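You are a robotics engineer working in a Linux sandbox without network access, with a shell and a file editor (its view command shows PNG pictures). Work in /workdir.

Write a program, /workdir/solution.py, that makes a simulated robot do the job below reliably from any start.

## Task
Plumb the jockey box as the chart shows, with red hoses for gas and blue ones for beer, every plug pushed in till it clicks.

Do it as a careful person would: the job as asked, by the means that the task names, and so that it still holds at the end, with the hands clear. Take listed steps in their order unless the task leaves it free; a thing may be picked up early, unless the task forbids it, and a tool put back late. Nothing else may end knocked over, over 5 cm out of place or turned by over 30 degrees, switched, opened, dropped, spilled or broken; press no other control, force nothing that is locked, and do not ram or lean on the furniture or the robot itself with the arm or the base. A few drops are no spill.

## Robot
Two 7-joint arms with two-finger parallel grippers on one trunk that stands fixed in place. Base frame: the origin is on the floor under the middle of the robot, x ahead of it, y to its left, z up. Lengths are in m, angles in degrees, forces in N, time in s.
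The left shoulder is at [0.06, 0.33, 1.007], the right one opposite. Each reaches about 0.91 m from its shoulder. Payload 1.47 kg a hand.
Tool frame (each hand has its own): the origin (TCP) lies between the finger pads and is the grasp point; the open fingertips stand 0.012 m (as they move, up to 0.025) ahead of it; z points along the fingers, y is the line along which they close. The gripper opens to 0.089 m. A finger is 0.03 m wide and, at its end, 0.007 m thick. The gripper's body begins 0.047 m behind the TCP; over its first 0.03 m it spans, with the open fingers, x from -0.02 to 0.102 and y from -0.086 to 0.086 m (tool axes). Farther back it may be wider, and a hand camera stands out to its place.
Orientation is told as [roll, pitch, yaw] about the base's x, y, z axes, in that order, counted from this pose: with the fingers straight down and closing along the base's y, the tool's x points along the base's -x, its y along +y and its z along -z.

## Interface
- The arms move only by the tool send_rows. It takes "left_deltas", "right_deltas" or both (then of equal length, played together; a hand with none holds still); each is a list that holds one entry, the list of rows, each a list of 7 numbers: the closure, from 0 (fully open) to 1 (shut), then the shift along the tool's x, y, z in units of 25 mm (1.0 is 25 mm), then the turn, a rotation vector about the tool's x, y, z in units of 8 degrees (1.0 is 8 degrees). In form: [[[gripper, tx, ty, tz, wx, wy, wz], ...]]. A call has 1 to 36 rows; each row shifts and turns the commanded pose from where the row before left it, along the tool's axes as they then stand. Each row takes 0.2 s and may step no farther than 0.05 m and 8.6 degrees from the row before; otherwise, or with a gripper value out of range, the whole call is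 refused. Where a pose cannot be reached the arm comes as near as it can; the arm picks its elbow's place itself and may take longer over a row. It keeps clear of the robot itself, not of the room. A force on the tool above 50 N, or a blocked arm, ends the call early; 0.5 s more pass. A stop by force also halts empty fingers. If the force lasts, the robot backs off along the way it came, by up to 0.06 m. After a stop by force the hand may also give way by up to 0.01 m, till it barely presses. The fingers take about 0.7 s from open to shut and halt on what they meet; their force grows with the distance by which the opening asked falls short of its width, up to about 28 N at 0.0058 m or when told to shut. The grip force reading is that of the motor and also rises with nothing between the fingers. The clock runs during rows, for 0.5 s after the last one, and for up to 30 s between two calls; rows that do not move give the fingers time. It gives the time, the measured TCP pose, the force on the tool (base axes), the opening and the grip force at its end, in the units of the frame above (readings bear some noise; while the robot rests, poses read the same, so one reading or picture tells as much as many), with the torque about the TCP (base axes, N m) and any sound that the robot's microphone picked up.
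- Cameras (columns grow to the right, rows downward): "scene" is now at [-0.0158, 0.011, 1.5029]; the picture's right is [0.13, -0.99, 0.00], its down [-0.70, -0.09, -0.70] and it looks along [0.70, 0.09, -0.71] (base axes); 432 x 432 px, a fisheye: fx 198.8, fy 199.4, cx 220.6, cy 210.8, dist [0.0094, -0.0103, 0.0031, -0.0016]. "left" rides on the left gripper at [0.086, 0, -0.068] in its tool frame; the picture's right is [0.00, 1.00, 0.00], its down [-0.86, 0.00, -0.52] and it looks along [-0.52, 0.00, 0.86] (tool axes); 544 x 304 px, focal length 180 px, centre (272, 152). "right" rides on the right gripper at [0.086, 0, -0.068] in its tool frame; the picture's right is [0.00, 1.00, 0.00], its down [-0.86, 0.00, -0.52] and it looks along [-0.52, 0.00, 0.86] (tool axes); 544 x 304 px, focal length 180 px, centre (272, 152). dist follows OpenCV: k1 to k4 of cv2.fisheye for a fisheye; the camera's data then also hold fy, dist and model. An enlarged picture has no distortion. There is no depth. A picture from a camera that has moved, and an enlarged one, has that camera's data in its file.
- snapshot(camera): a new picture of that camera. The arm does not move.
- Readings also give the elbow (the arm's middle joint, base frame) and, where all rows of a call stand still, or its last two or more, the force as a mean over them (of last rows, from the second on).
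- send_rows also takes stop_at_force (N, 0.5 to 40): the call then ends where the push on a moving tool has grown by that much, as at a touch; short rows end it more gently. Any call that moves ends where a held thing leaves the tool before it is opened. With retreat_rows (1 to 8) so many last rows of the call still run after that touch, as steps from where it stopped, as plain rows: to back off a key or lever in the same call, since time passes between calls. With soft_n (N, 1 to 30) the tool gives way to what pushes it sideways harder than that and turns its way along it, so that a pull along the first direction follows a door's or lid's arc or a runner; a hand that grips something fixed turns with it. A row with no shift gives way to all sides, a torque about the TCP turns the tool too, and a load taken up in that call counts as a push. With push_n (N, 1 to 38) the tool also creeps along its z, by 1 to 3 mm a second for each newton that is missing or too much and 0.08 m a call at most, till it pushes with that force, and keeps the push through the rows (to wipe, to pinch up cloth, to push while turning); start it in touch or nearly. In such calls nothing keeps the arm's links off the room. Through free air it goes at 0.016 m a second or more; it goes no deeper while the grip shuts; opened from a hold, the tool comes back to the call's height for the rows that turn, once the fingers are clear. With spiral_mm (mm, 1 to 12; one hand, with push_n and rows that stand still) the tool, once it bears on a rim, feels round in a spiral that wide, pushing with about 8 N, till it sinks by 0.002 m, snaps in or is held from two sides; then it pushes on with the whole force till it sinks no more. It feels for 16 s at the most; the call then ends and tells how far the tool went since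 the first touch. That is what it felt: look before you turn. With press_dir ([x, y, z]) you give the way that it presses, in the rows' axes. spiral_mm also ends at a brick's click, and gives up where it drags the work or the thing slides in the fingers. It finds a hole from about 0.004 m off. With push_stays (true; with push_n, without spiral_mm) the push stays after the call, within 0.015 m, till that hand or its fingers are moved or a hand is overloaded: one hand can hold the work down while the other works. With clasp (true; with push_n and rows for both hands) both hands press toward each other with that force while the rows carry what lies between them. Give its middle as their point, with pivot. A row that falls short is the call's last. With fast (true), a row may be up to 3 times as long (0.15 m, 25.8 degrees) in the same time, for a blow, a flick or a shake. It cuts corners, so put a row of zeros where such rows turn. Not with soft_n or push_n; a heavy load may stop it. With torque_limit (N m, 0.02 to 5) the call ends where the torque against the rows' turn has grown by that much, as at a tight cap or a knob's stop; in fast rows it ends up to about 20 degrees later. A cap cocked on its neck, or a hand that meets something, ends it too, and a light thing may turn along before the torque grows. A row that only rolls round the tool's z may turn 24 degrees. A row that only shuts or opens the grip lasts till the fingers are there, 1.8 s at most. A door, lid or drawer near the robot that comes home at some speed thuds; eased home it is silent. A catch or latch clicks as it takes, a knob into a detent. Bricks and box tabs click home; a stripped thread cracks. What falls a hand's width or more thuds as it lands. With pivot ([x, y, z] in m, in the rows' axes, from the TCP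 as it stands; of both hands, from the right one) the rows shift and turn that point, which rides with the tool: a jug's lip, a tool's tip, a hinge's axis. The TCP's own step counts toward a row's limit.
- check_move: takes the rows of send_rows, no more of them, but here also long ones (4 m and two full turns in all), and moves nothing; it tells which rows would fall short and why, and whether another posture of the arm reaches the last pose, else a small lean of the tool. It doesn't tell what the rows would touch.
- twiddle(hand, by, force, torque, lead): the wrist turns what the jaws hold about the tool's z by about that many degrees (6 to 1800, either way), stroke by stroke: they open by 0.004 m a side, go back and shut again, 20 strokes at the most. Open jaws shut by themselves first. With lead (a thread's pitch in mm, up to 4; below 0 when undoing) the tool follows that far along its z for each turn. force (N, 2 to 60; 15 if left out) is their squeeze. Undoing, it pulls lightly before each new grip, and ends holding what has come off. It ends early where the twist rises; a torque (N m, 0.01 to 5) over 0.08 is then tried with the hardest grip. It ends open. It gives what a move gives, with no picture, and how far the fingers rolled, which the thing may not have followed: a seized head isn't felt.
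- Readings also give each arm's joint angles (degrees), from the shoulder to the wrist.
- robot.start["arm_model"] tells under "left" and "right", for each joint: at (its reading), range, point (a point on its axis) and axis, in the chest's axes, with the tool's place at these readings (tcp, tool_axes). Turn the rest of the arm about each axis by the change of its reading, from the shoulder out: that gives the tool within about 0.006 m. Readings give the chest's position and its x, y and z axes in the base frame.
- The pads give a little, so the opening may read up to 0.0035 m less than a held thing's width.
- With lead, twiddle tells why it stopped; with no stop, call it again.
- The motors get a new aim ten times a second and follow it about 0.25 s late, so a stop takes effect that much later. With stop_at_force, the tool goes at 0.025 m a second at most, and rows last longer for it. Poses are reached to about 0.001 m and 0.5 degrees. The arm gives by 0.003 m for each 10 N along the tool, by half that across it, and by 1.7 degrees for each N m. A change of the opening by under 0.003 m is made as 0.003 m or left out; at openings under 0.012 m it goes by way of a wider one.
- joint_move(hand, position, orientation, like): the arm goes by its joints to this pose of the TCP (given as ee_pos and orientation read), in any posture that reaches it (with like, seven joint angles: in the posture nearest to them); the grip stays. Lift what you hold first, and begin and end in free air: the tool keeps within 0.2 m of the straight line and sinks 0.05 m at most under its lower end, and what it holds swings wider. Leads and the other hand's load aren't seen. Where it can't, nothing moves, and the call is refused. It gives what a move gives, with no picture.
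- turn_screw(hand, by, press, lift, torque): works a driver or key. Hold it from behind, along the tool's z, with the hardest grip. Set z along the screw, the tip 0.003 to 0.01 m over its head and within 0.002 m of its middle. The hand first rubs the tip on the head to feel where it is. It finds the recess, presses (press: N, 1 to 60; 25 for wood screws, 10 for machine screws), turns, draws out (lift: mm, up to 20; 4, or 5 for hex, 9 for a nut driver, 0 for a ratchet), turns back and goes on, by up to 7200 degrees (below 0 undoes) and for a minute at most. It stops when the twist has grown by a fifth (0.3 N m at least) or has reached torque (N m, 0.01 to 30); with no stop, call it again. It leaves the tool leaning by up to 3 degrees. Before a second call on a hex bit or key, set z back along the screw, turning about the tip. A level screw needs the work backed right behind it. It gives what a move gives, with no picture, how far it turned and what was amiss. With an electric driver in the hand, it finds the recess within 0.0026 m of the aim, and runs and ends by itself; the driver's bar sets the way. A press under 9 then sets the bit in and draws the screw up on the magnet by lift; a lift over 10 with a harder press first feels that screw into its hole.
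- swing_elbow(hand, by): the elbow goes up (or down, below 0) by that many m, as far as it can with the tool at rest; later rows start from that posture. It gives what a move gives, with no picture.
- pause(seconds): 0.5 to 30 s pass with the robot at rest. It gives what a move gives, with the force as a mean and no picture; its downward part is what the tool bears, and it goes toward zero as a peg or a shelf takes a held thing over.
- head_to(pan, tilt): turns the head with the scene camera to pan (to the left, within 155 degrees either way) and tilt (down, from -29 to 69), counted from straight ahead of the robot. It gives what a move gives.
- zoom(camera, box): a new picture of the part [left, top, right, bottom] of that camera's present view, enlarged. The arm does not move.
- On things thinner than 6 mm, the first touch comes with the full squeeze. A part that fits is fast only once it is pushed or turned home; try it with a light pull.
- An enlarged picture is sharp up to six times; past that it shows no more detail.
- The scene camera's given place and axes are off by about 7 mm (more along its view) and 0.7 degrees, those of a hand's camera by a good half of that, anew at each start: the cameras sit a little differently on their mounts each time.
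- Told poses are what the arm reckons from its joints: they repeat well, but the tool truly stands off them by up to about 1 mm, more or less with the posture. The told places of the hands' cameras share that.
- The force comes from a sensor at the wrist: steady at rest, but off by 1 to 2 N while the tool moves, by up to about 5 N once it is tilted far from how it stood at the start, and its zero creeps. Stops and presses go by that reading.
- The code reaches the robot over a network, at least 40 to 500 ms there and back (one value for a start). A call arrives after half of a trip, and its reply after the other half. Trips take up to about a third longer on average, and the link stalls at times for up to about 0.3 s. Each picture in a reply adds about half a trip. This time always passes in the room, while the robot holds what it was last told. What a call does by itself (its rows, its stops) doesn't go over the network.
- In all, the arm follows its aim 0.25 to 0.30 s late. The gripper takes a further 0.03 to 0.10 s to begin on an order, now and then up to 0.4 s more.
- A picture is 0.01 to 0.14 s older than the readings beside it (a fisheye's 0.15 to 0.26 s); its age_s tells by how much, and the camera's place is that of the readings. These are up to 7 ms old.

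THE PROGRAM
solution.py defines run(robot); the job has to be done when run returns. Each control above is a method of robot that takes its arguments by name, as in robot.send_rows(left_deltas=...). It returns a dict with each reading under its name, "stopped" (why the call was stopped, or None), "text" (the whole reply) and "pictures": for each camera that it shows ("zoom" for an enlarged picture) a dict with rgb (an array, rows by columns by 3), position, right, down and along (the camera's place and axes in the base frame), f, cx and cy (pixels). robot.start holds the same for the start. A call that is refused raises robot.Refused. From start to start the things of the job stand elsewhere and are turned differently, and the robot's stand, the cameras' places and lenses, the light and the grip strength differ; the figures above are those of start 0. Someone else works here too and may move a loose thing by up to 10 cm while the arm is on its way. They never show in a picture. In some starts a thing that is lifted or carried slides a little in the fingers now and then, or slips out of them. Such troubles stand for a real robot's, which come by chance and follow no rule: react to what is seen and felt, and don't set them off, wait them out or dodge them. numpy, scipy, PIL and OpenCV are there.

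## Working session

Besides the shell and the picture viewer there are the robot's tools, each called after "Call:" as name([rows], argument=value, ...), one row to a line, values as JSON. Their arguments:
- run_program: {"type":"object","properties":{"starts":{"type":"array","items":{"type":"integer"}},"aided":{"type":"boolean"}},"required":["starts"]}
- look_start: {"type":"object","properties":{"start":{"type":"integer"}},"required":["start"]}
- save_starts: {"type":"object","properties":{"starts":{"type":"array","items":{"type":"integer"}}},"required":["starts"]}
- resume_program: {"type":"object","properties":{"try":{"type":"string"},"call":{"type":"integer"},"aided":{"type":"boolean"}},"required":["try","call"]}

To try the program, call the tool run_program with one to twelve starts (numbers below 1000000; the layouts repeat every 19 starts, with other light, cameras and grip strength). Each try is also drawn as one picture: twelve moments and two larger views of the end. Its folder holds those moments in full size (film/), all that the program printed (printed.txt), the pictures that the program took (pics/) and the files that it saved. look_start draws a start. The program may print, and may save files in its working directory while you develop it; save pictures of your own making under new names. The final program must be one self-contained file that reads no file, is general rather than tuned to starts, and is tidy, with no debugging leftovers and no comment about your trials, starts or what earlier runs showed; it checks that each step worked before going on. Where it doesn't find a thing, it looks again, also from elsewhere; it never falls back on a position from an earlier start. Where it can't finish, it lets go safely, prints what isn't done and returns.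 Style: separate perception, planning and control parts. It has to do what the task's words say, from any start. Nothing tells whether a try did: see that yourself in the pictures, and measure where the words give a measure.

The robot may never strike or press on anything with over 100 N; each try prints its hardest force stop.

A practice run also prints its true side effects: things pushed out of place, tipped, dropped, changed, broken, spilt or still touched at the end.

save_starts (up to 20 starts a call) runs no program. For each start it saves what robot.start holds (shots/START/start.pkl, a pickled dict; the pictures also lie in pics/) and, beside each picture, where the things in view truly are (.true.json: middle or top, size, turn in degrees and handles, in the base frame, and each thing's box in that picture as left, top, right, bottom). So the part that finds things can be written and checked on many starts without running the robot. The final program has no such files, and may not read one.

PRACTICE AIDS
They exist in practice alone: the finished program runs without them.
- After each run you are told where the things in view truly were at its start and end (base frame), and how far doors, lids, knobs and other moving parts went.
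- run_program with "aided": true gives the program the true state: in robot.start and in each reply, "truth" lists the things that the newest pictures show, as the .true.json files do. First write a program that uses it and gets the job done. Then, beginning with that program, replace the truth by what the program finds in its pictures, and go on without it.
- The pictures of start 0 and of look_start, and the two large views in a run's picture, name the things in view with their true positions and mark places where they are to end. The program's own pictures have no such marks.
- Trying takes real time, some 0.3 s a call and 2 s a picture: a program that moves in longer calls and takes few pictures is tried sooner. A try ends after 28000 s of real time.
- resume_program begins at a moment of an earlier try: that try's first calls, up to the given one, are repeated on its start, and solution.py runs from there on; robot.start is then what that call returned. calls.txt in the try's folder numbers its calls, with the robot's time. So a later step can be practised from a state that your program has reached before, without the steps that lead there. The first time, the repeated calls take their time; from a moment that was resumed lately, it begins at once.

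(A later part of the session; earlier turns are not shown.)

View /workdir/v/a.png

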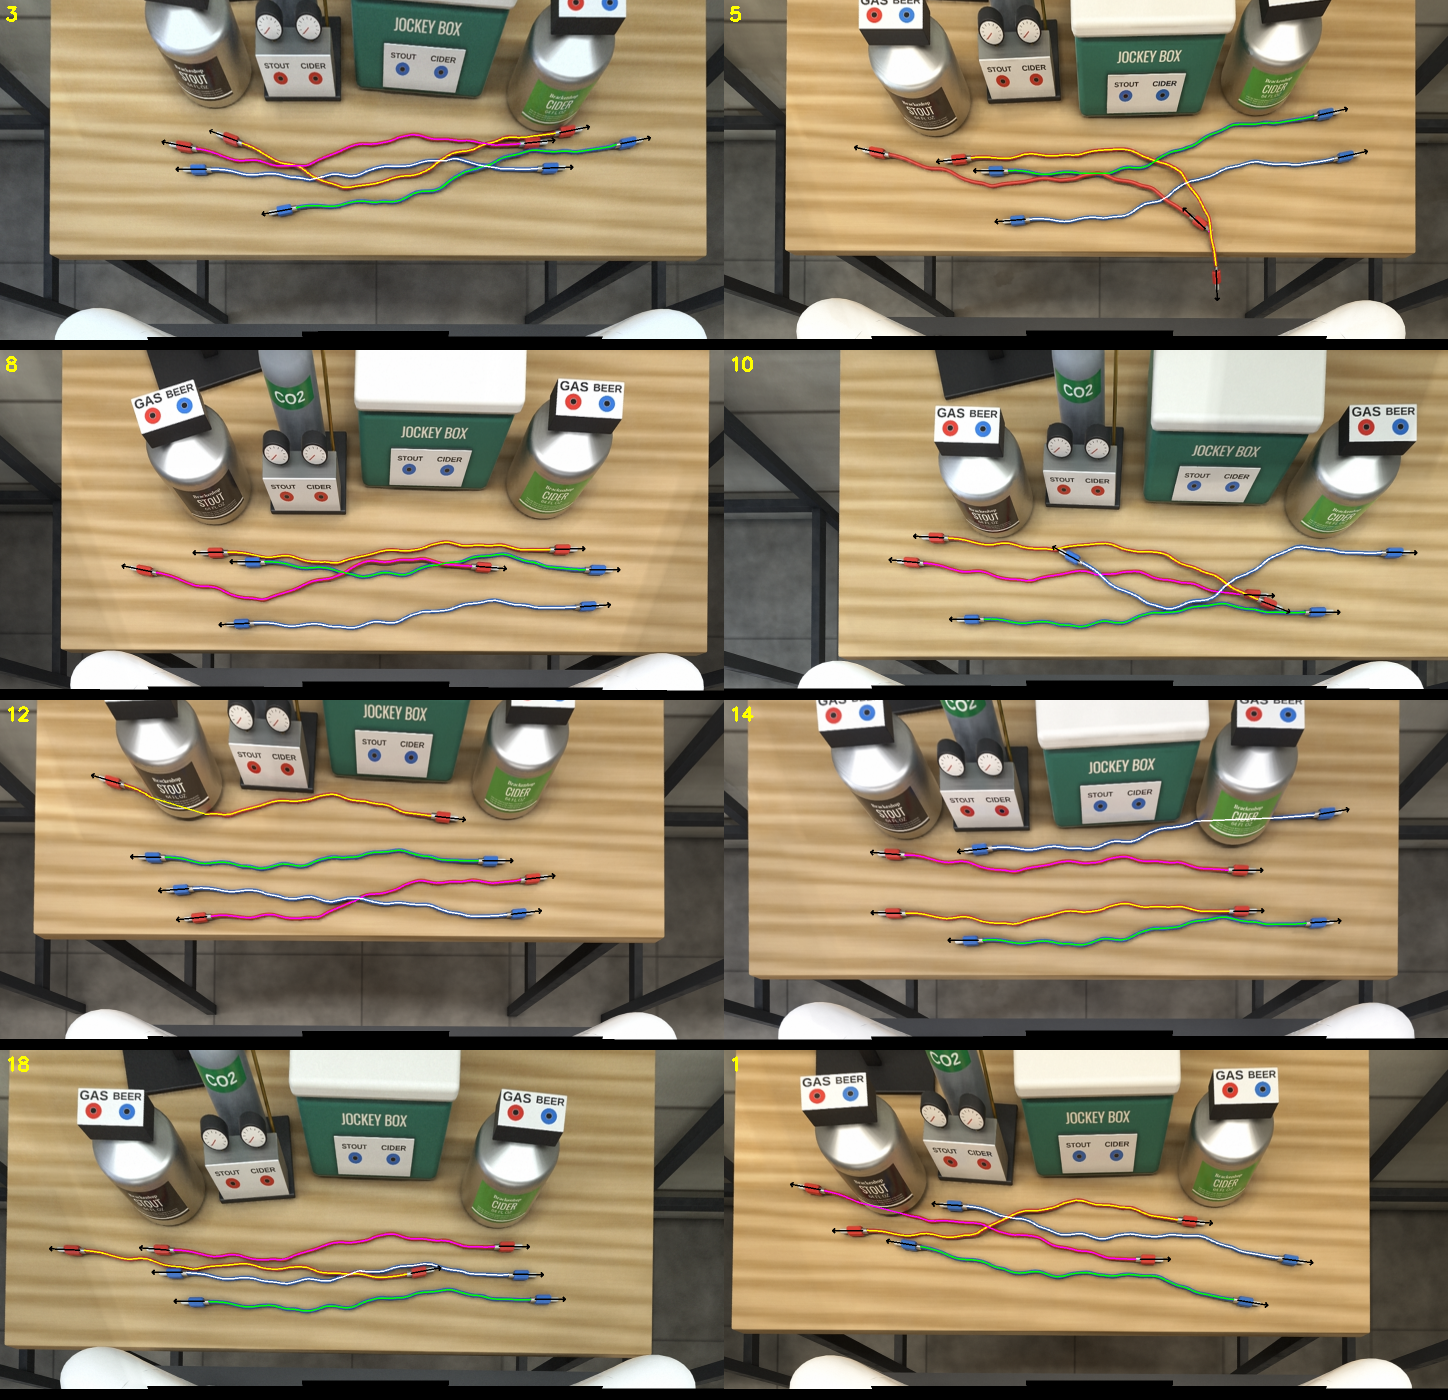

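```bash
cd /workdir; ls; ls runs; cat src/0_head.py; cat mk.py
```

```text
dev.py
ds.py
exp.py
lib0.py
mk.py
mont.py
pics
runs
shots
sol.py
solution.py
src
start0
t1.py
t2.py
v
viz.py
002_start1
003_start4
004_start4
005_start4
006_start4
007_start19
007_start20
007_start21
008_start22
008_start23
008_start24
008_start25
008_start26
008_start27
008_start28
008_start29
008_start30
008_start31
009_start32
009_start33
009_start34
009_start35
009_start36
009_start37
009_start38
009_start39
009_start40
"""Plumb the jockey box: regulator -red- keg GAS and keg BEER -blue- jockey box, for stout and cider.

The file has four parts: perception (pictures to sockets, plugs and hoses), planning (what to
take, with which hand, along which way), control (moves and force work) and the job itself.
All lengths are in metres and all places in the robot's base frame.
"""
import itertools
from dataclasses import dataclass, field

import cv2
import numpy as np
from scipy import ndimage, optimize, sparse
from scipy.sparse import csgraph
from scipy.spatial import cKDTree
from scipy.spatial.transform import Rotation

HANDS = ("left", "right")
SIDE = {"left": 1.0, "right": -1.0}
COLOURS = ("red", "blue")
UP = np.array([0.0, 0.0, 1.0])

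# A plug along its axis, counted from the front face of its body.
STEM_END, BODY_END, FERRULE_END = 0.016, -0.030, -0.039
STEM_RADIUS, BODY_RADIUS, FERRULE_RADIUS = 0.004, 0.0085, 0.0055
HOSE_RADIUS, HOSE_LENGTH = 0.004, 0.660

# For each kind of fixture: the colours of its two sockets, their spacing and their height.
KINDS = {
    "regulator": (("red", "red"), 0.064, 0.052),
    "box": (("blue", "blue"), 0.070, 0.052),
    "keg": (("red", "blue"), 0.055, 0.166),
}
RING_RADIUS = 0.013
KEG_RADIUS = 0.073


class Trouble(Exception):
    """A step did not work out; the robot is free to try again."""


def unit(v):
    v = np.asarray(v, float)
    return v / (np.linalg.norm(v, axis=-1, keepdims=True) + 1e-12)


def heading(angle):
    """The level unit vector at this angle from straight ahead."""
    return np.array([np.cos(angle), np.sin(angle), 0.0])


def bearing(v):
    return float(np.arctan2(v[1], v[0]))


def wrap(angle):
    return (angle + np.pi) % (2 * np.pi) - np.pi


def turn(rotvec):
    return Rotation.from_rotvec(rotvec).as_matrix()


def rotvec_of(matrix):
    return Rotation.from_matrix(matrix).as_rotvec()


def arc_lengths(points):
    return np.r_[0.0, np.cumsum(np.linalg.norm(np.diff(points, axis=0), axis=1))]


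def ramp(x, low, high):
    return np.clip((x - low) / (high - low), 0.0, 1.0)

import glob,sys,re
# mk.py [final|dev|<extra file>]: join the parts
mode=sys.argv[1] if len(sys.argv)>1 else 'dev'
src=''.join(open(f).read() for f in sorted(glob.glob('/workdir/src/*.py')))
open('/workdir/sol.py','w').write(src)
if mode=='final':
    src=''.join(l for l in src.splitlines(True) if '#DEV' not in l)
    open('/workdir/solution.py','w').write(src.rstrip()+'\n')
elif mode!='lib':
    extra=open('/workdir/devtail.py').read()
    if mode!='dev': extra+=open(mode).read()
    open('/workdir/solution.py','w').write(src+extra)
```

```bash
cd /workdir; cat src/1_perception.py
```

```text
# ======================================================================================
# Perception
# ======================================================================================

@dataclass
class View:
    """A pinhole picture; the columns of `axes` are its right, down and along directions."""
    rgb: np.ndarray
    position: np.ndarray
    axes: np.ndarray
    f: float
    centre: np.ndarray

    @classmethod
    def of(cls, picture):
        axes = np.column_stack([picture["right"], picture["down"], picture["along"]])
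        return cls(picture["rgb"], np.array(picture["position"], float),
                   Rotation.from_matrix(axes).as_matrix(), picture["f"],
                   np.array([picture["cx"], picture["cy"]]) - 0.5)

    def corrected(self, offset):
        """The same picture with the camera shifted and turned on its mount."""
        return View(self.rgb, self.position + self.axes @ offset[:3], self.axes @ turn(offset[3:]),
                    self.f, self.centre)

    def project(self, points):
        local = (np.asarray(points) - self.position) @ self.axes
        return self.centre + self.f * local[..., :2] / np.maximum(local[..., 2:], 1e-3)

    def ray(self, pixels):
        flat = (np.asarray(pixels, float) - self.centre) / self.f
        return unit(np.concatenate([flat, np.ones_like(flat[..., :1])], -1) @ self.axes.T)

    def on_plane(self, pixels, point, normal):
        ray = self.ray(pixels)
        return self.position + ray * (((point - self.position) @ normal) / (ray @ normal))[..., None]

    def at_height(self, pixels, height):
        return self.on_plane(pixels, height * UP, UP)


def sample(image, pixels):
    """The image's values at these (column, row) places; zero outside of it."""
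    pixels = np.asarray(pixels)
    return ndimage.map_coordinates(image, [pixels[..., 1], pixels[..., 0]], order=1, mode="constant")


def top_view(views, height, x_range, y_range, step):
    """Join pictures from one place into a map of the level plane at this height (ahead is up)."""
    position = views[0].position
    shape = (int((x_range[1] - x_range[0]) / step), int((y_range[1] - y_range[0]) / step))
    top = View(None, position, np.array([[0.0, -1, 0], [-1, 0, 0], [0, 0, -1]]),
               (position[2] - height) / step,
               np.array([y_range[1] - position[1], x_range[1] - position[0]]) / step)
    total, weight = np.zeros(shape + (3,), np.float32), np.full(shape, 1e-6, np.float32)

    def lens(view):
        return np.array([[view.f, 0, view.centre[0]], [0, view.f, view.centre[1]], [0, 0, 1]])

    for view in views:
        mapping = lens(view) @ view.axes.T @ top.axes @ np.linalg.inv(lens(top))
        inside = np.pad(np.ones(np.subtract(view.rgb.shape[:2], 2), np.uint8), 1)
        fade = np.minimum(cv2.distanceTransform(inside, cv2.DIST_C, 3), 12)
        flags = cv2.INTER_LINEAR | cv2.WARP_INVERSE_MAP
        share = cv2.warpPerspective(fade, mapping, shape[::-1], flags=flags)
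        total += share[..., None] * cv2.warpPerspective(view.rgb, mapping, shape[::-1], flags=flags)
        weight += share
    top.rgb = (total / weight[..., None]).astype(np.uint8)
    return top


def channels(rgb):
    return np.moveaxis(cv2.GaussianBlur(rgb.astype(np.float32), (0, 0), 0.7) + 10, -1, 0)


def colour_map(rgb, colour):
    """How surely each pixel has the colour of the red or the blue parts, from 0 to 1."""
    r, g, b = channels(rgb)
    if colour == "red":
        return ramp(np.log(r / g) - np.abs(np.log(g / b)), 0.15, 0.55) * ramp(r - g, 15, 40)
    return ramp(np.log(b / r), 0.15, 0.55) * ramp(np.log(b / g), 0.05, 0.25) * ramp(b - r, 10, 35)


def white_map(rgb, table_colour):
    """How surely each pixel has the pale grey of a plug's stem rather than the table's colour."""
    r, g, b = channels(rgb)
    table = np.asarray(table_colour, float) + 10
    paler = np.log(b / r) - np.log(table[2] / table[0])
    coloured = colour_map(rgb, "red") + colour_map(rgb, "blue")
    return ramp(paler, 0.12, 0.32) * ramp(g / table[1], 0.35, 0.6) * (1 - np.minimum(coloured, 1))


# ---- Sockets and fixtures ------------------------------------------------------------

@dataclass
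class Ring:
    colour: str
    pixel: np.ndarray
    width: float


def find_rings(view):
    """The free sockets in a picture: coloured discs with a dark hole in the middle."""
    rings = []
    for colour in COLOURS:
        level = colour_map(view.rgb, colour)
        r, g, b = channels(view.rgb)
        chroma = r - g if colour == "red" else b - r
        outlines, _ = cv2.findContours((level > 0.5).astype(np.uint8), cv2.RETR_CCOMP, cv2.CHAIN_APPROX_NONE)
        for outline in outlines:
            if len(outline) < 24 or cv2.contourArea(outline, True) > 0:
                continue
            middle, sizes, angle = cv2.fitEllipse(outline)
            if not 0.3 * max(sizes) < min(sizes) or not max(sizes) < 200:
                continue
            spin = turn([0, 0, np.radians(angle)])[:2, :2]

            def radius(pixels):
                return np.linalg.norm((pixels - middle) @ spin / (np.array(sizes) / 2), axis=-1)

            if np.percentile(np.abs(radius(outline[:, 0]) - 1), 90) > 0.05 + 1.2 / min(sizes):
                continue
            span = np.arange(-int(max(sizes) / 2), int(max(sizes) / 2) + 1)
            pixels = np.round(middle) + np.stack(np.meshgrid(span, span), -1).reshape(-1, 2)
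            away, value = radius(pixels), sample(chroma, pixels)
            band, core = value[(away > 0.6) & (away < 0.85)], value[away < 0.25]
            if not len(core) or np.mean(core) > 0.55 * np.median(band) or np.percentile(band, 10) < 0.5 * np.median(band):
                continue
            hole = ramp(value / np.median(band), 0.85, 0.35) * (away < 0.7)
            rings.append(Ring(colour, hole @ pixels / hole.sum(), max(sizes) + 1))
    return rings


@dataclass
class Fixture:
    """A keg, the regulator or the jockey box, placed by its two sockets."""
    kind: str
    points: np.ndarray
    drinks: tuple = ()

    @property
    def colours(self):
        return KINDS[self.kind][0]

    @property
    def middle(self):
        return self.points.mean(0)

    @property
    def back(self):
        """The level direction from its front to its back."""
        return unit(np.cross(self.points[0] - self.points[1], UP))

    @property
    def inward(self):
        """The direction in which a plug goes in."""
        return -UP if self.kind == "keg" else self.back


def find_fixtures(view):
    """Pair the rings up into fixtures; the table's height follows from the rings' spacing."""
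    rings = find_rings(view)
    best = None
    for table in np.arange(0.55, 0.95, 0.004):
        pairs = []
        for kind, (colours, spacing, height) in KINDS.items():
            for pair in itertools.permutations(rings, 2):
                if (pair[0].colour, pair[1].colour) != colours:
                    continue
                points = view.at_height([ring.pixel for ring in pair], table + height)
                error = np.linalg.norm(points[0] - points[1]) / spacing - 1
                if abs(error) < 0.1 and (kind == "keg" or points[0, 1] > points[1, 1]):
                    pairs.append((error ** 2, Fixture(kind, points)))
        cost = sum(error - 0.01 for error, _ in pairs)
        if best is None or cost < best[0]:
            best = (cost, table, [fixture for _, fixture in pairs])
    return best[2], best[1]


def match_rings(view, fixtures, reach):
    """Which ring in the picture is which socket, as (fixture number, socket number, pixel)."""
    rings, matches = find_rings(view), []
    for number, fixture in enumerate(fixtures):
        for index, point in enumerate(fixture.points):
            scale = view.f / max((point - view.position) @ view.axes[:, 2], 1e-3)
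            for ring in rings:
                if (ring.colour == fixture.colours[index] and 0.7 < ring.width / (2 * RING_RADIUS * scale) < 1.9
                        and np.linalg.norm(ring.pixel - view.project(point)) < reach * scale):
                    matches.append((number, index, ring.pixel))
    return matches


def adjust(sightings, fixtures):
    """Find the sockets and how each camera sits on its mount, from rings seen in many pictures.

    A sighting is (camera, view, fixture number, socket number, pixel). The fixtures are moved
    to the best places; the cameras' offsets are returned.
    """
    cameras = ("scene",) + HANDS
    spread = np.array([[0.008] * 3 + [0.012] * 3] + [[0.004] * 3 + [0.007] * 3] * 2).ravel()
    first = np.array([fixture.points for fixture in fixtures])

    def errors(x):
        offsets = dict(zip(cameras, (x[:18] * spread).reshape(3, 6)))
        points = first + 0.03 * x[18:].reshape(first.shape)
        out = [0.4 * x]
        for camera, view, number, index, pixel in sightings:
            view = view.corrected(offsets[camera])
            point = points[number, index]
            depth = (point - view.position) @ view.axes[:, 2]
            out.append((view.project(point) - pixel) / view.f * depth / 0.001)
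        return np.concatenate(out)

    x = optimize.least_squares(errors, np.zeros(18 + first.size), loss="soft_l1", max_nfev=30).x
    for fixture, points in zip(fixtures, first + 0.03 * x[18:].reshape(first.shape)):
        fixture.points = points
    return dict(zip(cameras, (x[:18] * spread).reshape(3, 6)))


def lettering(ink):
    """A word's ink, cut to its extent and brought to a fixed size and contrast."""
    rows, columns = np.flatnonzero(ink.mean(1) > 0.08), np.flatnonzero(ink.mean(0) > 0.05)
    if not len(rows) or not len(columns):
        return np.zeros(16 * 72)
    word = cv2.resize(ink[rows[0]:rows[-1] + 1, columns[0]:columns[-1] + 1], (72, 16), interpolation=cv2.INTER_AREA)
    word = cv2.GaussianBlur(word, (0, 0), 1.0).ravel()
    return unit(word - word.mean())


def reads_cider(view, fixture, index):
    """Positive where the word over this socket is CIDER, negative where it is STOUT."""
    right = np.cross(fixture.back, UP)
    across, above = np.meshgrid(np.arange(-0.029, 0.029, 0.0004), np.arange(0.036, 0.015, -0.0004))
    points = fixture.points[index] + across[..., None] * right + above[..., None] * UP
    patch = sample(view.rgb.mean(-1).astype(np.float32), view.project(points))
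    seen = lettering(ramp(patch / max(np.percentile(patch, 80), 1), 0.85, 0.45).astype(np.float32))
    scores = []
    for word in ("CIDER", "STOUT"):
        ink = np.zeros((80, 260), np.uint8)
        cv2.putText(ink, word, (10, 60), cv2.FONT_HERSHEY_SIMPLEX, 2, 255, 7)
        scores.append(seen @ lettering(ink.astype(np.float32) / 255))
    return scores[0] - scores[1]


def greenness(view, keg):
    """The share of green on a keg's label; the chart and the labels show cider in green."""
    facing = bearing(view.position - keg.middle)
    points = [keg.middle + KEG_RADIUS * heading(facing + angle) - depth * UP
              for angle in np.linspace(-0.7, 0.7, 15) for depth in np.linspace(0.085, 0.145, 8)]
    r, g, b = (sample(channel, view.project(points)) for channel in channels(view.rgb))
    return float(np.mean((g > 1.1 * r) & (g > 1.3 * b)))


# ---- The table and the plugs ---------------------------------------------------------

def find_table(top, height, fixtures):
    """The table's colour and its outline (a convex polygon)."""
    front = np.mean([fixture.middle for fixture in fixtures], 0)
    spots = np.array([[front[0] - x, front[1] + y, height]
                      for x in np.linspace(0.08, 0.2, 10) for y in np.linspace(-0.3, 0.3, 30)])
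    r, g, b = channels(top.rgb)
    colour = np.array([np.median(sample(channel, top.project(spots))) for channel in (r, g, b)])
    like = (np.abs(np.log(b / r * colour[0] / colour[2])) < 0.2) & (g > 0.6 * colour[1])
    like = cv2.morphologyEx(like.astype(np.uint8), cv2.MORPH_OPEN, np.ones((9, 9)))
    like = cv2.morphologyEx(like, cv2.MORPH_CLOSE, np.ones((25, 25)))
    outlines, _ = cv2.findContours(like, cv2.RETR_EXTERNAL, cv2.CHAIN_APPROX_SIMPLE)
    hull = cv2.convexHull(max(outlines, key=cv2.contourArea))[:, 0]
    return colour - 10, top.at_height(hull, height)[:, :2]


@dataclass(eq=False)
class Plug:
    """A loose plug: the middle of its body's front face and the direction of its stem."""
    colour: str
    face: np.ndarray
    axis: np.ndarray
    score: float = 0.0

    def at(self, distance):
        return self.face + distance * self.axis


def plug_pattern():
    """Where a lying plug shows which colours, as (along, across) points around its body's middle."""
    def patch(along, across):
        return np.stack(np.meshgrid(np.subtract(along, BODY_END / 2), across), -1).reshape(-1, 2)

    body_run = np.linspace(BODY_END + 0.003, -0.002, 7)
    return {
        "core": patch(body_run, [-0.003, 0, 0.003]),
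        "flank": patch(body_run, [-0.0065, 0.0065]),
        "beside": patch(body_run, [-0.0125, 0.0125]),
        "stem": patch(np.linspace(0.004, STEM_END - 0.002, 5), [-0.002, 0, 0.002]),
        "ferrule": patch([BODY_END - 0.004, BODY_END - 0.006], [-0.002, 0, 0.002]),
        "hose": patch(np.linspace(FERRULE_END - 0.014, FERRULE_END - 0.004, 4), [-0.0015, 0.0015]),
    }


def find_plugs(top, height, colour, table_colour):
    """The lying plugs of one colour in a top view, the clearest first."""
    level, white = colour_map(top.rgb, colour), white_map(top.rgb, table_colour)
    step = (top.position[2] - height) / top.f
    pattern = plug_pattern()

    def score(poses):
        cos, sin = np.cos(poses[:, 2:]), np.sin(poses[:, 2:])

        def mean(image, part):
            along, across = pattern[part].T / step
            return sample(image, np.stack([poses[:, :1] + along * cos - across * sin,
                                           poses[:, 1:2] + along * sin + across * cos], -1)).mean(1)

        return (0.2 * mean(level, "core") + 0.25 * mean(level, "flank") - 0.1 * mean(level, "beside")
                + 0.3 * mean(white, "stem") + 0.15 * (1 - mean(level, "ferrule")) + 0.1 * mean(level, "hose"))

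    size = int(0.013 / step) | 1
    thick = cv2.blur(level, (size, size)) > 0.8
    stride = max(1, round(0.002 / step))
    spots = np.argwhere(thick[::stride, ::stride])[:, ::-1] * stride
    if not len(spots):
        return []
    angles = np.radians(np.arange(0, 360, 15))
    poses = np.column_stack([np.repeat(spots, len(angles), 0), np.tile(angles, len(spots))])
    scores, plugs = score(poses), []
    nudges = np.array(list(itertools.product((-1, 0, 1), repeat=3))) * [0.001 / step, 0.001 / step, 0.06]
    while scores.max() > 0.6 and len(plugs) < 10:
        pose = poses[scores.argmax()]
        scores[np.linalg.norm(poses[:, :2] - pose[:2], axis=1) < 0.014 / step] = 0
        for scale in (1, 1, 1, 0.5, 0.5, 0.25):
            near = pose + scale * nudges
            pose = near[score(near).argmax()]
        middle, ahead = top.at_height([pose[:2], pose[:2] + heading(pose[2])[:2]], height)
        axis = unit(ahead - middle)
        plugs.append(Plug(colour, middle - BODY_END / 2 * axis, axis, float(score(pose[None])[0])))
    return sorted(plugs, key=lambda plug: -plug.score)
```

```bash
cd /workdir; cat src/2_hoses.py; cat lib0.py; cat exp.py
```

```text
# ---- Hoses ---------------------------------------------------------------------------

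@dataclass(eq=False)
class Socket:
    fixture: Fixture
    index: int
    filled: bool = False

    @property
    def point(self):
        return self.fixture.points[self.index]

    @property
    def colour(self):
        return self.fixture.colours[self.index]

    @property
    def drink(self):
        return self.fixture.drinks[self.index]

    @property
    def on_keg(self):
        return self.fixture.kind == "keg"

    def at(self, distance):
        return self.point + distance * self.fixture.inward

    def __str__(self):
        return f"the {self.colour} {self.drink} socket of the {self.fixture.kind}"


@dataclass(eq=False)
class Hose:
    """A traced hose; an end is a Plug, a filled Socket or None where it runs out of sight."""
    colour: str
    ends: tuple
    path: np.ndarray

    def other(self, end):
        return self.ends[1] if end is self.ends[0] else self.ends[0]

    def path_from(self, end):
        return self.path if end is self.ends[0] else self.path[::-1]


def centre_lines(rgb, level):
    """Points on the middle lines of the tubes in a colour map, with their directions."""
    shaded = level * rgb.max(-1) / max(np.percentile(rgb.max(-1)[level > 0.5], 70), 1)
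    dx, dy, dxx, dxy, dyy = (ndimage.gaussian_filter(shaded, 2.2, order=order)
                             for order in ((0, 1), (1, 0), (0, 2), (1, 1), (2, 0)))
    rows, columns = np.nonzero(level > 0.5)
    dx, dy, dxx, dxy, dyy = (d[rows, columns] for d in (dx, dy, dxx, dxy, dyy))
    along = 0.5 * np.arctan2(2 * dxy, dxx - dyy)
    bulge = np.hypot((dxx - dyy) / 2, dxy) - (dxx + dyy) / 2
    across = np.column_stack([-np.sin(along), np.cos(along)])
    shift = (dx * across[:, 0] + dy * across[:, 1]) / np.maximum(bulge, 1e-6)
    crest = (bulge > 0.015) & (np.abs(shift) < 0.75) & (np.abs(dxx + dyy) < 1.5 * bulge)
    points = (np.column_stack([columns, rows]) + shift[:, None] * across)[crest]
    tree, free, kept = cKDTree(points), np.ones(len(points), bool), []
    for i in np.argsort(-bulge[crest]):
        if free[i]:
            kept.append(i)
            free[tree.query_ball_point(points[i], 2.5)] = False
    return points[kept], along[crest][kept]


class Tracer:
    """Finds the smoothest ways along the hoses of one colour in a top view of 1 mm a pixel."""

    def __init__(self, top, table, colour, covered, ends):
        self.top, self.table, self.colour, self.ends = top, table, colour, ends
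        level = colour_map(top.rgb, colour)
        bodies = np.zeros(level.shape, np.uint8)
        for end in ends:
            line = np.round(top.project([end.at(-0.004), end.at(BODY_END + 0.004)])).astype(int)
            cv2.line(bodies, tuple(line[0]), tuple(line[1]), 1, 19)
        points, angles = centre_lines(top.rgb, level * (1 - bodies))
        self.count = len(points)
        roots = np.array([top.project(end.at(FERRULE_END)) for end in ends])
        outward = np.array([bearing(top.project(end.at(FERRULE_END - 0.01)) - root) for end, root in zip(ends, roots)])
        self.points = np.vstack([points, points, roots, roots])
        angles = np.r_[angles, angles + np.pi, outward, outward + np.pi]
        passable = np.maximum(level, 0.9 * np.maximum(covered, bodies))
        self.links, self.costs = self.link(angles, cv2.dilate(passable, np.ones((2, 2))))

    def link(self, angles, passable):
        """Join points that a hose could run through one after the other; bends and gaps cost."""
        pairs = cKDTree(self.points).query_pairs(190, output_type="ndarray")
        start, stop = np.vstack([pairs, pairs[:, ::-1]]).T
        chord = self.points[stop] - self.points[start]
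        length, direction = np.linalg.norm(chord, axis=1), np.arctan2(chord[:, 1], chord[:, 0])
        first, last = wrap(angles[start] - direction), wrap(angles[stop] - direction)
        good = (length > 5) & (np.abs(first) < 0.7) & (np.abs(last) < 0.7)
        start, stop, chord, length, first, last = (a[good] for a in (start, stop, chord, length, first, last))
        steps = np.linspace(0.03, 0.97, 20)[:, None]
        gap = 1 - sample(passable, self.points[start][:, None] + steps * chord[:, None]).mean(1)
        costs = (40 * (first ** 2 + first * last + last ** 2) / length + 0.3 * gap * length
                 + 0.002 * length + 0.03 * np.maximum(length - 16, 0))
        good = gap * length < 40
        return np.array([start[good], stop[good]]), costs[good]

    def trace(self, first, second, taken):
        """The way from one end to another (or as far as it goes), avoiding points already taken."""
        size = len(self.points)
        span = np.linalg.norm(np.subtract(*self.points[self.links]), axis=1)
        graph = sparse.csr_matrix((self.costs + 0.05 * span * taken[self.links[1]], self.links), (size, size))
        source = 2 * self.count + first
        costs, before = csgraph.dijkstra(graph, indices=source, return_predecessors=True)
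        if second is None:
            run = np.zeros(size)
            for node in np.argsort(costs)[1:np.isfinite(costs).sum()]:
                run[node] = run[before[node]] + np.linalg.norm(self.points[node] - self.points[before[node]])
            node = int(np.argmax(np.where(run < 1000 * HOSE_LENGTH, 0.05 * run - costs, -np.inf)))
        else:
            node = 2 * self.count + len(self.ends) + second
        cost, nodes = costs[node], [node]
        while before[nodes[-1]] >= 0:
            nodes.append(before[nodes[-1]])
        pixels = self.points[nodes[::-1]]
        run = arc_lengths(pixels)
        even = np.linspace(0, run[-1], int(run[-1] / 2) + 2)
        return cost, np.column_stack([np.interp(even, run, pixels[:, k]) for k in (0, 1)])

    def hose(self, first, second, pixels):
        """Lift a way into space: a hose comes down to the table some way from a socket."""
        ends = (self.ends[first], None if second is None else self.ends[second])
        run, heights = arc_lengths(pixels) / 1000, np.full(len(pixels), self.table + HOSE_RADIUS)
        for end, distance in zip(ends, (run, run[-1] - run)):
            if isinstance(end, Socket):
                heights += (end.point[2] - self.table) * (1 + np.cos(np.pi * ramp(distance, 0, 0.16))) / 2
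        rays = self.top.ray(pixels)
        return Hose(self.colour, ends, self.top.position + rays * ((heights - self.top.position[2]) / rays[:, 2])[:, None])

    def explain(self, pairs, whole):
        """Trace these pairs of ends; the cost says how badly they explain the picture."""
        taken, total, hoses = np.zeros(len(self.points), bool), 0.0, []
        distance = np.full(len(self.points), np.inf)
        for first, second in pairs:
            cost, pixels = self.trace(first, second, taken)
            hose = self.hose(first, second, pixels)
            excess = arc_lengths(hose.path)[-1] - HOSE_LENGTH
            if second is None:
                total += 6 - 20 * min(excess, 0)
            else:
                spread = 0.008 + 0.008 * sum(isinstance(end, Socket) for end in hose.ends)
                total += 3 * np.log1p((excess / spread) ** 2 / 2) + 30 * abs(excess)
            total += min(cost, 60)
            distance = np.minimum(distance, cKDTree(pixels).query(self.points)[0])
            taken = distance < 3
            hoses.append(hose)
        return total + whole * 0.15 * np.sum(distance[:self.count] > 6), hoses


def pairings(ends, hoses):
    """All ways to share these ends out among at most so many hoses."""
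    if not ends:
        yield []
    elif hoses:
        for mate in ends[1:] + [None]:
            for rest in pairings([end for end in ends[1:] if end != mate], hoses - 1):
                yield [(ends[0], mate)] + rest


def trace_hoses(top, table, colour, covered, ends, count):
    """The `count` unfinished hoses of one colour, and by how much no other pairing explains them."""
    if not ends:
        return [], 0.0
    tracer = Tracer(top, table, colour, covered, ends)
    results = []
    for pairs in pairings(list(range(len(ends))), count):
        if not any(second is not None and isinstance(ends[first], Socket) and isinstance(ends[second], Socket)
                   for first, second in pairs):
            results.append(min((tracer.explain(order, count == 2) for order in itertools.permutations(pairs)),
                               key=lambda result: result[0]))
    results.sort(key=lambda result: result[0])
    return results[0][1], results[1][0] - results[0][0] if len(results) > 1 else np.inf


@dataclass
class Survey:
    """What lies on the table: loose plugs, unfinished hoses and every spot that shows a hose."""
    plugs: list
    hoses: list
    certainty: dict
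    clutter: np.ndarray

    def hose_of(self, end):
        return next((hose for hose in self.hoses if any(end is other for other in hose.ends)), None)


def blank_out(top, points, radius):
    """A mask of the top view that covers what stands at these points."""
    mask = np.zeros(top.rgb.shape[:2], np.uint8)
    for point in points:
        scale = top.f / (top.position[2] - point[2])
        cv2.circle(mask, tuple(np.round(top.project(point)).astype(int)), int(radius * scale), 1, -1)
    return mask


def survey_table(top, table, table_colour, sockets):
    """Read the loose plugs and the unfinished hoses from a top view of the whole table."""
    rgb = top.rgb.copy()
    rgb[blank_out(top, [socket.point for socket in sockets], RING_RADIUS + 0.003) > 0] = 0
    rgb[blank_out(top, [socket.at(-0.02) for socket in sockets if socket.filled], 0.012) > 0] = 0
    top = View(rgb, top.position, top.axes, top.f, top.centre)
    masks = {}
    for colour in COLOURS:
        mask = (colour_map(rgb, colour) > 0.5).astype(np.uint8)
        masks[colour] = mask & ~cv2.dilate(cv2.morphologyEx(mask, cv2.MORPH_OPEN, np.ones((40, 40))), np.ones((31, 31)))
        rgb[mask > masks[colour]] = 0
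    kegs = {id(socket.fixture): socket.fixture.middle for socket in sockets if socket.on_keg}.values()
    hidden = blank_out(top, [np.r_[keg[:2], table + rise] for keg in kegs for rise in (0, 0.05, 0.1)], KEG_RADIUS)
    survey = Survey([], [], {}, top.at_height(np.argwhere((masks["red"] | masks["blue"])[::2, ::2])[:, ::-1] * 2,
                                               table + HOSE_RADIUS))
    for colour, other in zip(COLOURS, COLOURS[::-1]):
        filled = [socket for socket in sockets if socket.filled and socket.colour == colour]
        done = {socket.drink for socket in filled if socket.on_keg}
        plugs = find_plugs(top, table + BODY_RADIUS, colour, table_colour)[:4 - len(filled)]
        plugs = [plug for plug in plugs if plug.score > 0.76]
        covered = np.maximum(hidden, cv2.dilate(masks[other], np.ones((5, 5))))
        ends = [socket for socket in filled if socket.drink not in done] + plugs
        hoses, survey.certainty[colour] = trace_hoses(top, table, colour, covered, ends, 2 - len(done))
        survey.plugs += plugs
        survey.hoses += hoses
    return survey

import numpy as np, time
from scipy.spatial.transform import Rotation as Rot
R0=np.diag([-1.,1,-1])
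def rot_of(rpy): return Rot.from_euler('xyz',rpy,degrees=True).as_matrix()@R0
def rpy_of(R): return Rot.from_matrix(R@R0).as_euler('xyz',degrees=True)
def unit(v): v=np.asarray(v,float); return v/np.linalg.norm(v)
class Bot:
    def __init__(s,robot):
        s.r=robot; s.last=dict(robot.start); s.grip={'left':0.,'right':0.}
    def call(s,name,**k):
        t=time.time(); r=getattr(s.r,name)(**k)
        if 'left_ee_pos' in r: s.last=r
        s.dt=time.time()-t
        return r
    def pose(s,h): return np.array(s.last[h+'_ee_pos']),rot_of(s.last[h+'_orientation'])
    def rows(s,h,way,step=0.04,turn=8):
        p,R=s.pose(h); out=[]
        for q,Q in way:
            q=np.array(q,float)
            w=Rot.from_matrix(R.T@Q).as_rotvec()
            n=max(1,int(np.ceil(max(np.linalg.norm(q-p)/step,np.degrees(np.linalg.norm(w))/turn))))
            for i in range(n):
                out.append([s.grip[h],*(R.T@(q-p)/n/0.025),*(np.degrees(w)/n/8)])
                R=R@Rot.from_rotvec(w/n).as_matrix()
            p=q
        return [[float(x) for x in r] for r in out]
    def go(s,h,way,step=0.04,turn=8,still=0,**k):
        rows=s.rows(h,way,step,turn)+[[s.grip[h]]+[0]*6]*still
        for i in range(0,len(rows),36):
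            r=s.call('send_rows',**{h+'_deltas':[rows[i:i+36]]},**k)
            if r['stopped']: break
        s.show(h,r,way[-1]); return r
    def hold(s,h,n=1,**k):
        r=s.call('send_rows',**{h+'_deltas':[[[s.grip[h]]+[0]*6]*n]},**k); s.show(h,r); return r
    def jaws(s,h,w):
        s.grip[h]=float(np.clip(1-w/0.0888,0,1)); return s.hold(h)
    def show(s,h,r,goal=None):
        p,R=s.pose(h)
        e='' if goal is None else f'err {((p-goal[0])*1000).round(1)} {np.degrees(Rot.from_matrix(R.T@goal[1]).magnitude()):.1f}'
        extra=[l for l in r['text'].split('\n') if not l.startswith(('left_','right_','chest','head pan','time_s')) and 'joints allow' not in l]
        print(f"t{r['time_s']} ({s.dt:.1f}s) {h} {p} {r[h+'_orientation']} {e} F{r[h+'_ft_force']} T{r[h+'_torque']} w{r[h+'_width']} g{r[h+'_gripper_force']} q{r[h+'_joint angles']} {extra}")
    def jump(s,h,p,R,like=None):
        k={} if like is None else dict(like=[float(x) for x in like])
        r=s.call('joint_move',hand=h,position=[float(x) for x in p],orientation=[float(x) for x in rpy_of(R)],**k); s.show(h,r,(p,R)); return r
    def snap(s,c): return s.call('snapshot',camera=c)['pictures'][c]
    def zoom(s,c,box): return s.call('zoom',camera=c,box=[int(b) for b in box])['pictures']['zoom']
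def grasp_frame(axis,up,tilt):
    a=unit(axis); u=unit(up-a*(a@up)); t=np.radians(tilt)
    z=-u*np.cos(t)+a*np.sin(t); x=-a*np.cos(t)-u*np.sin(t)
    return np.column_stack([x,np.cross(z,x),z])
UP=np.array([0,0,1.])
import pickle
def run(robot):
    b=Bot(robot); b.show=lambda *a:None
    log={'start':{k:v for k,v in robot.start.items() if k!='pictures'},'tiles':[]}
    for h,s in(('left',1),('right',-1)):
        b.jump(h,[0.20,0.55*s,1.15],rot_of([0,0,45*s]),like=[40,-65,-30,130,-30,110,-115])
    b.call('head_to',pan=0,tilt=57)
    b.call('pause',seconds=0.5)
    c=robot.start['pictures']['scene']
    def px(x,y):
        r=np.hypot(x,y)+1e-9; t=np.arctan(r); t=t*(1+sum(k*t**(2*i+2) for i,k in enumerate(c['dist'])))
        return c['cx']+c['f']*t*x/r, c['cy']+c['fy']*t*y/r
    for y in (-0.31,0.13):
        for x in (-0.88,-0.44,0,0.44,0.88):
            h=0.23
            l=px(x-h,y)[0];r_=px(x+h,y)[0];t=px(x,y-h)[1];bo=px(x,y+h)[1]
            r=b.call('zoom',camera='scene',box=[round(l),round(t),round(r_),round(bo)])
            log['tiles'].append(dict(r['pictures']['zoom'],truth=r.get('truth'),want=(x,y)))
    log['chart']=b.zoom('scene',[110,60,230,180])
    pickle.dump(log,open('log.pkl','wb'))
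```

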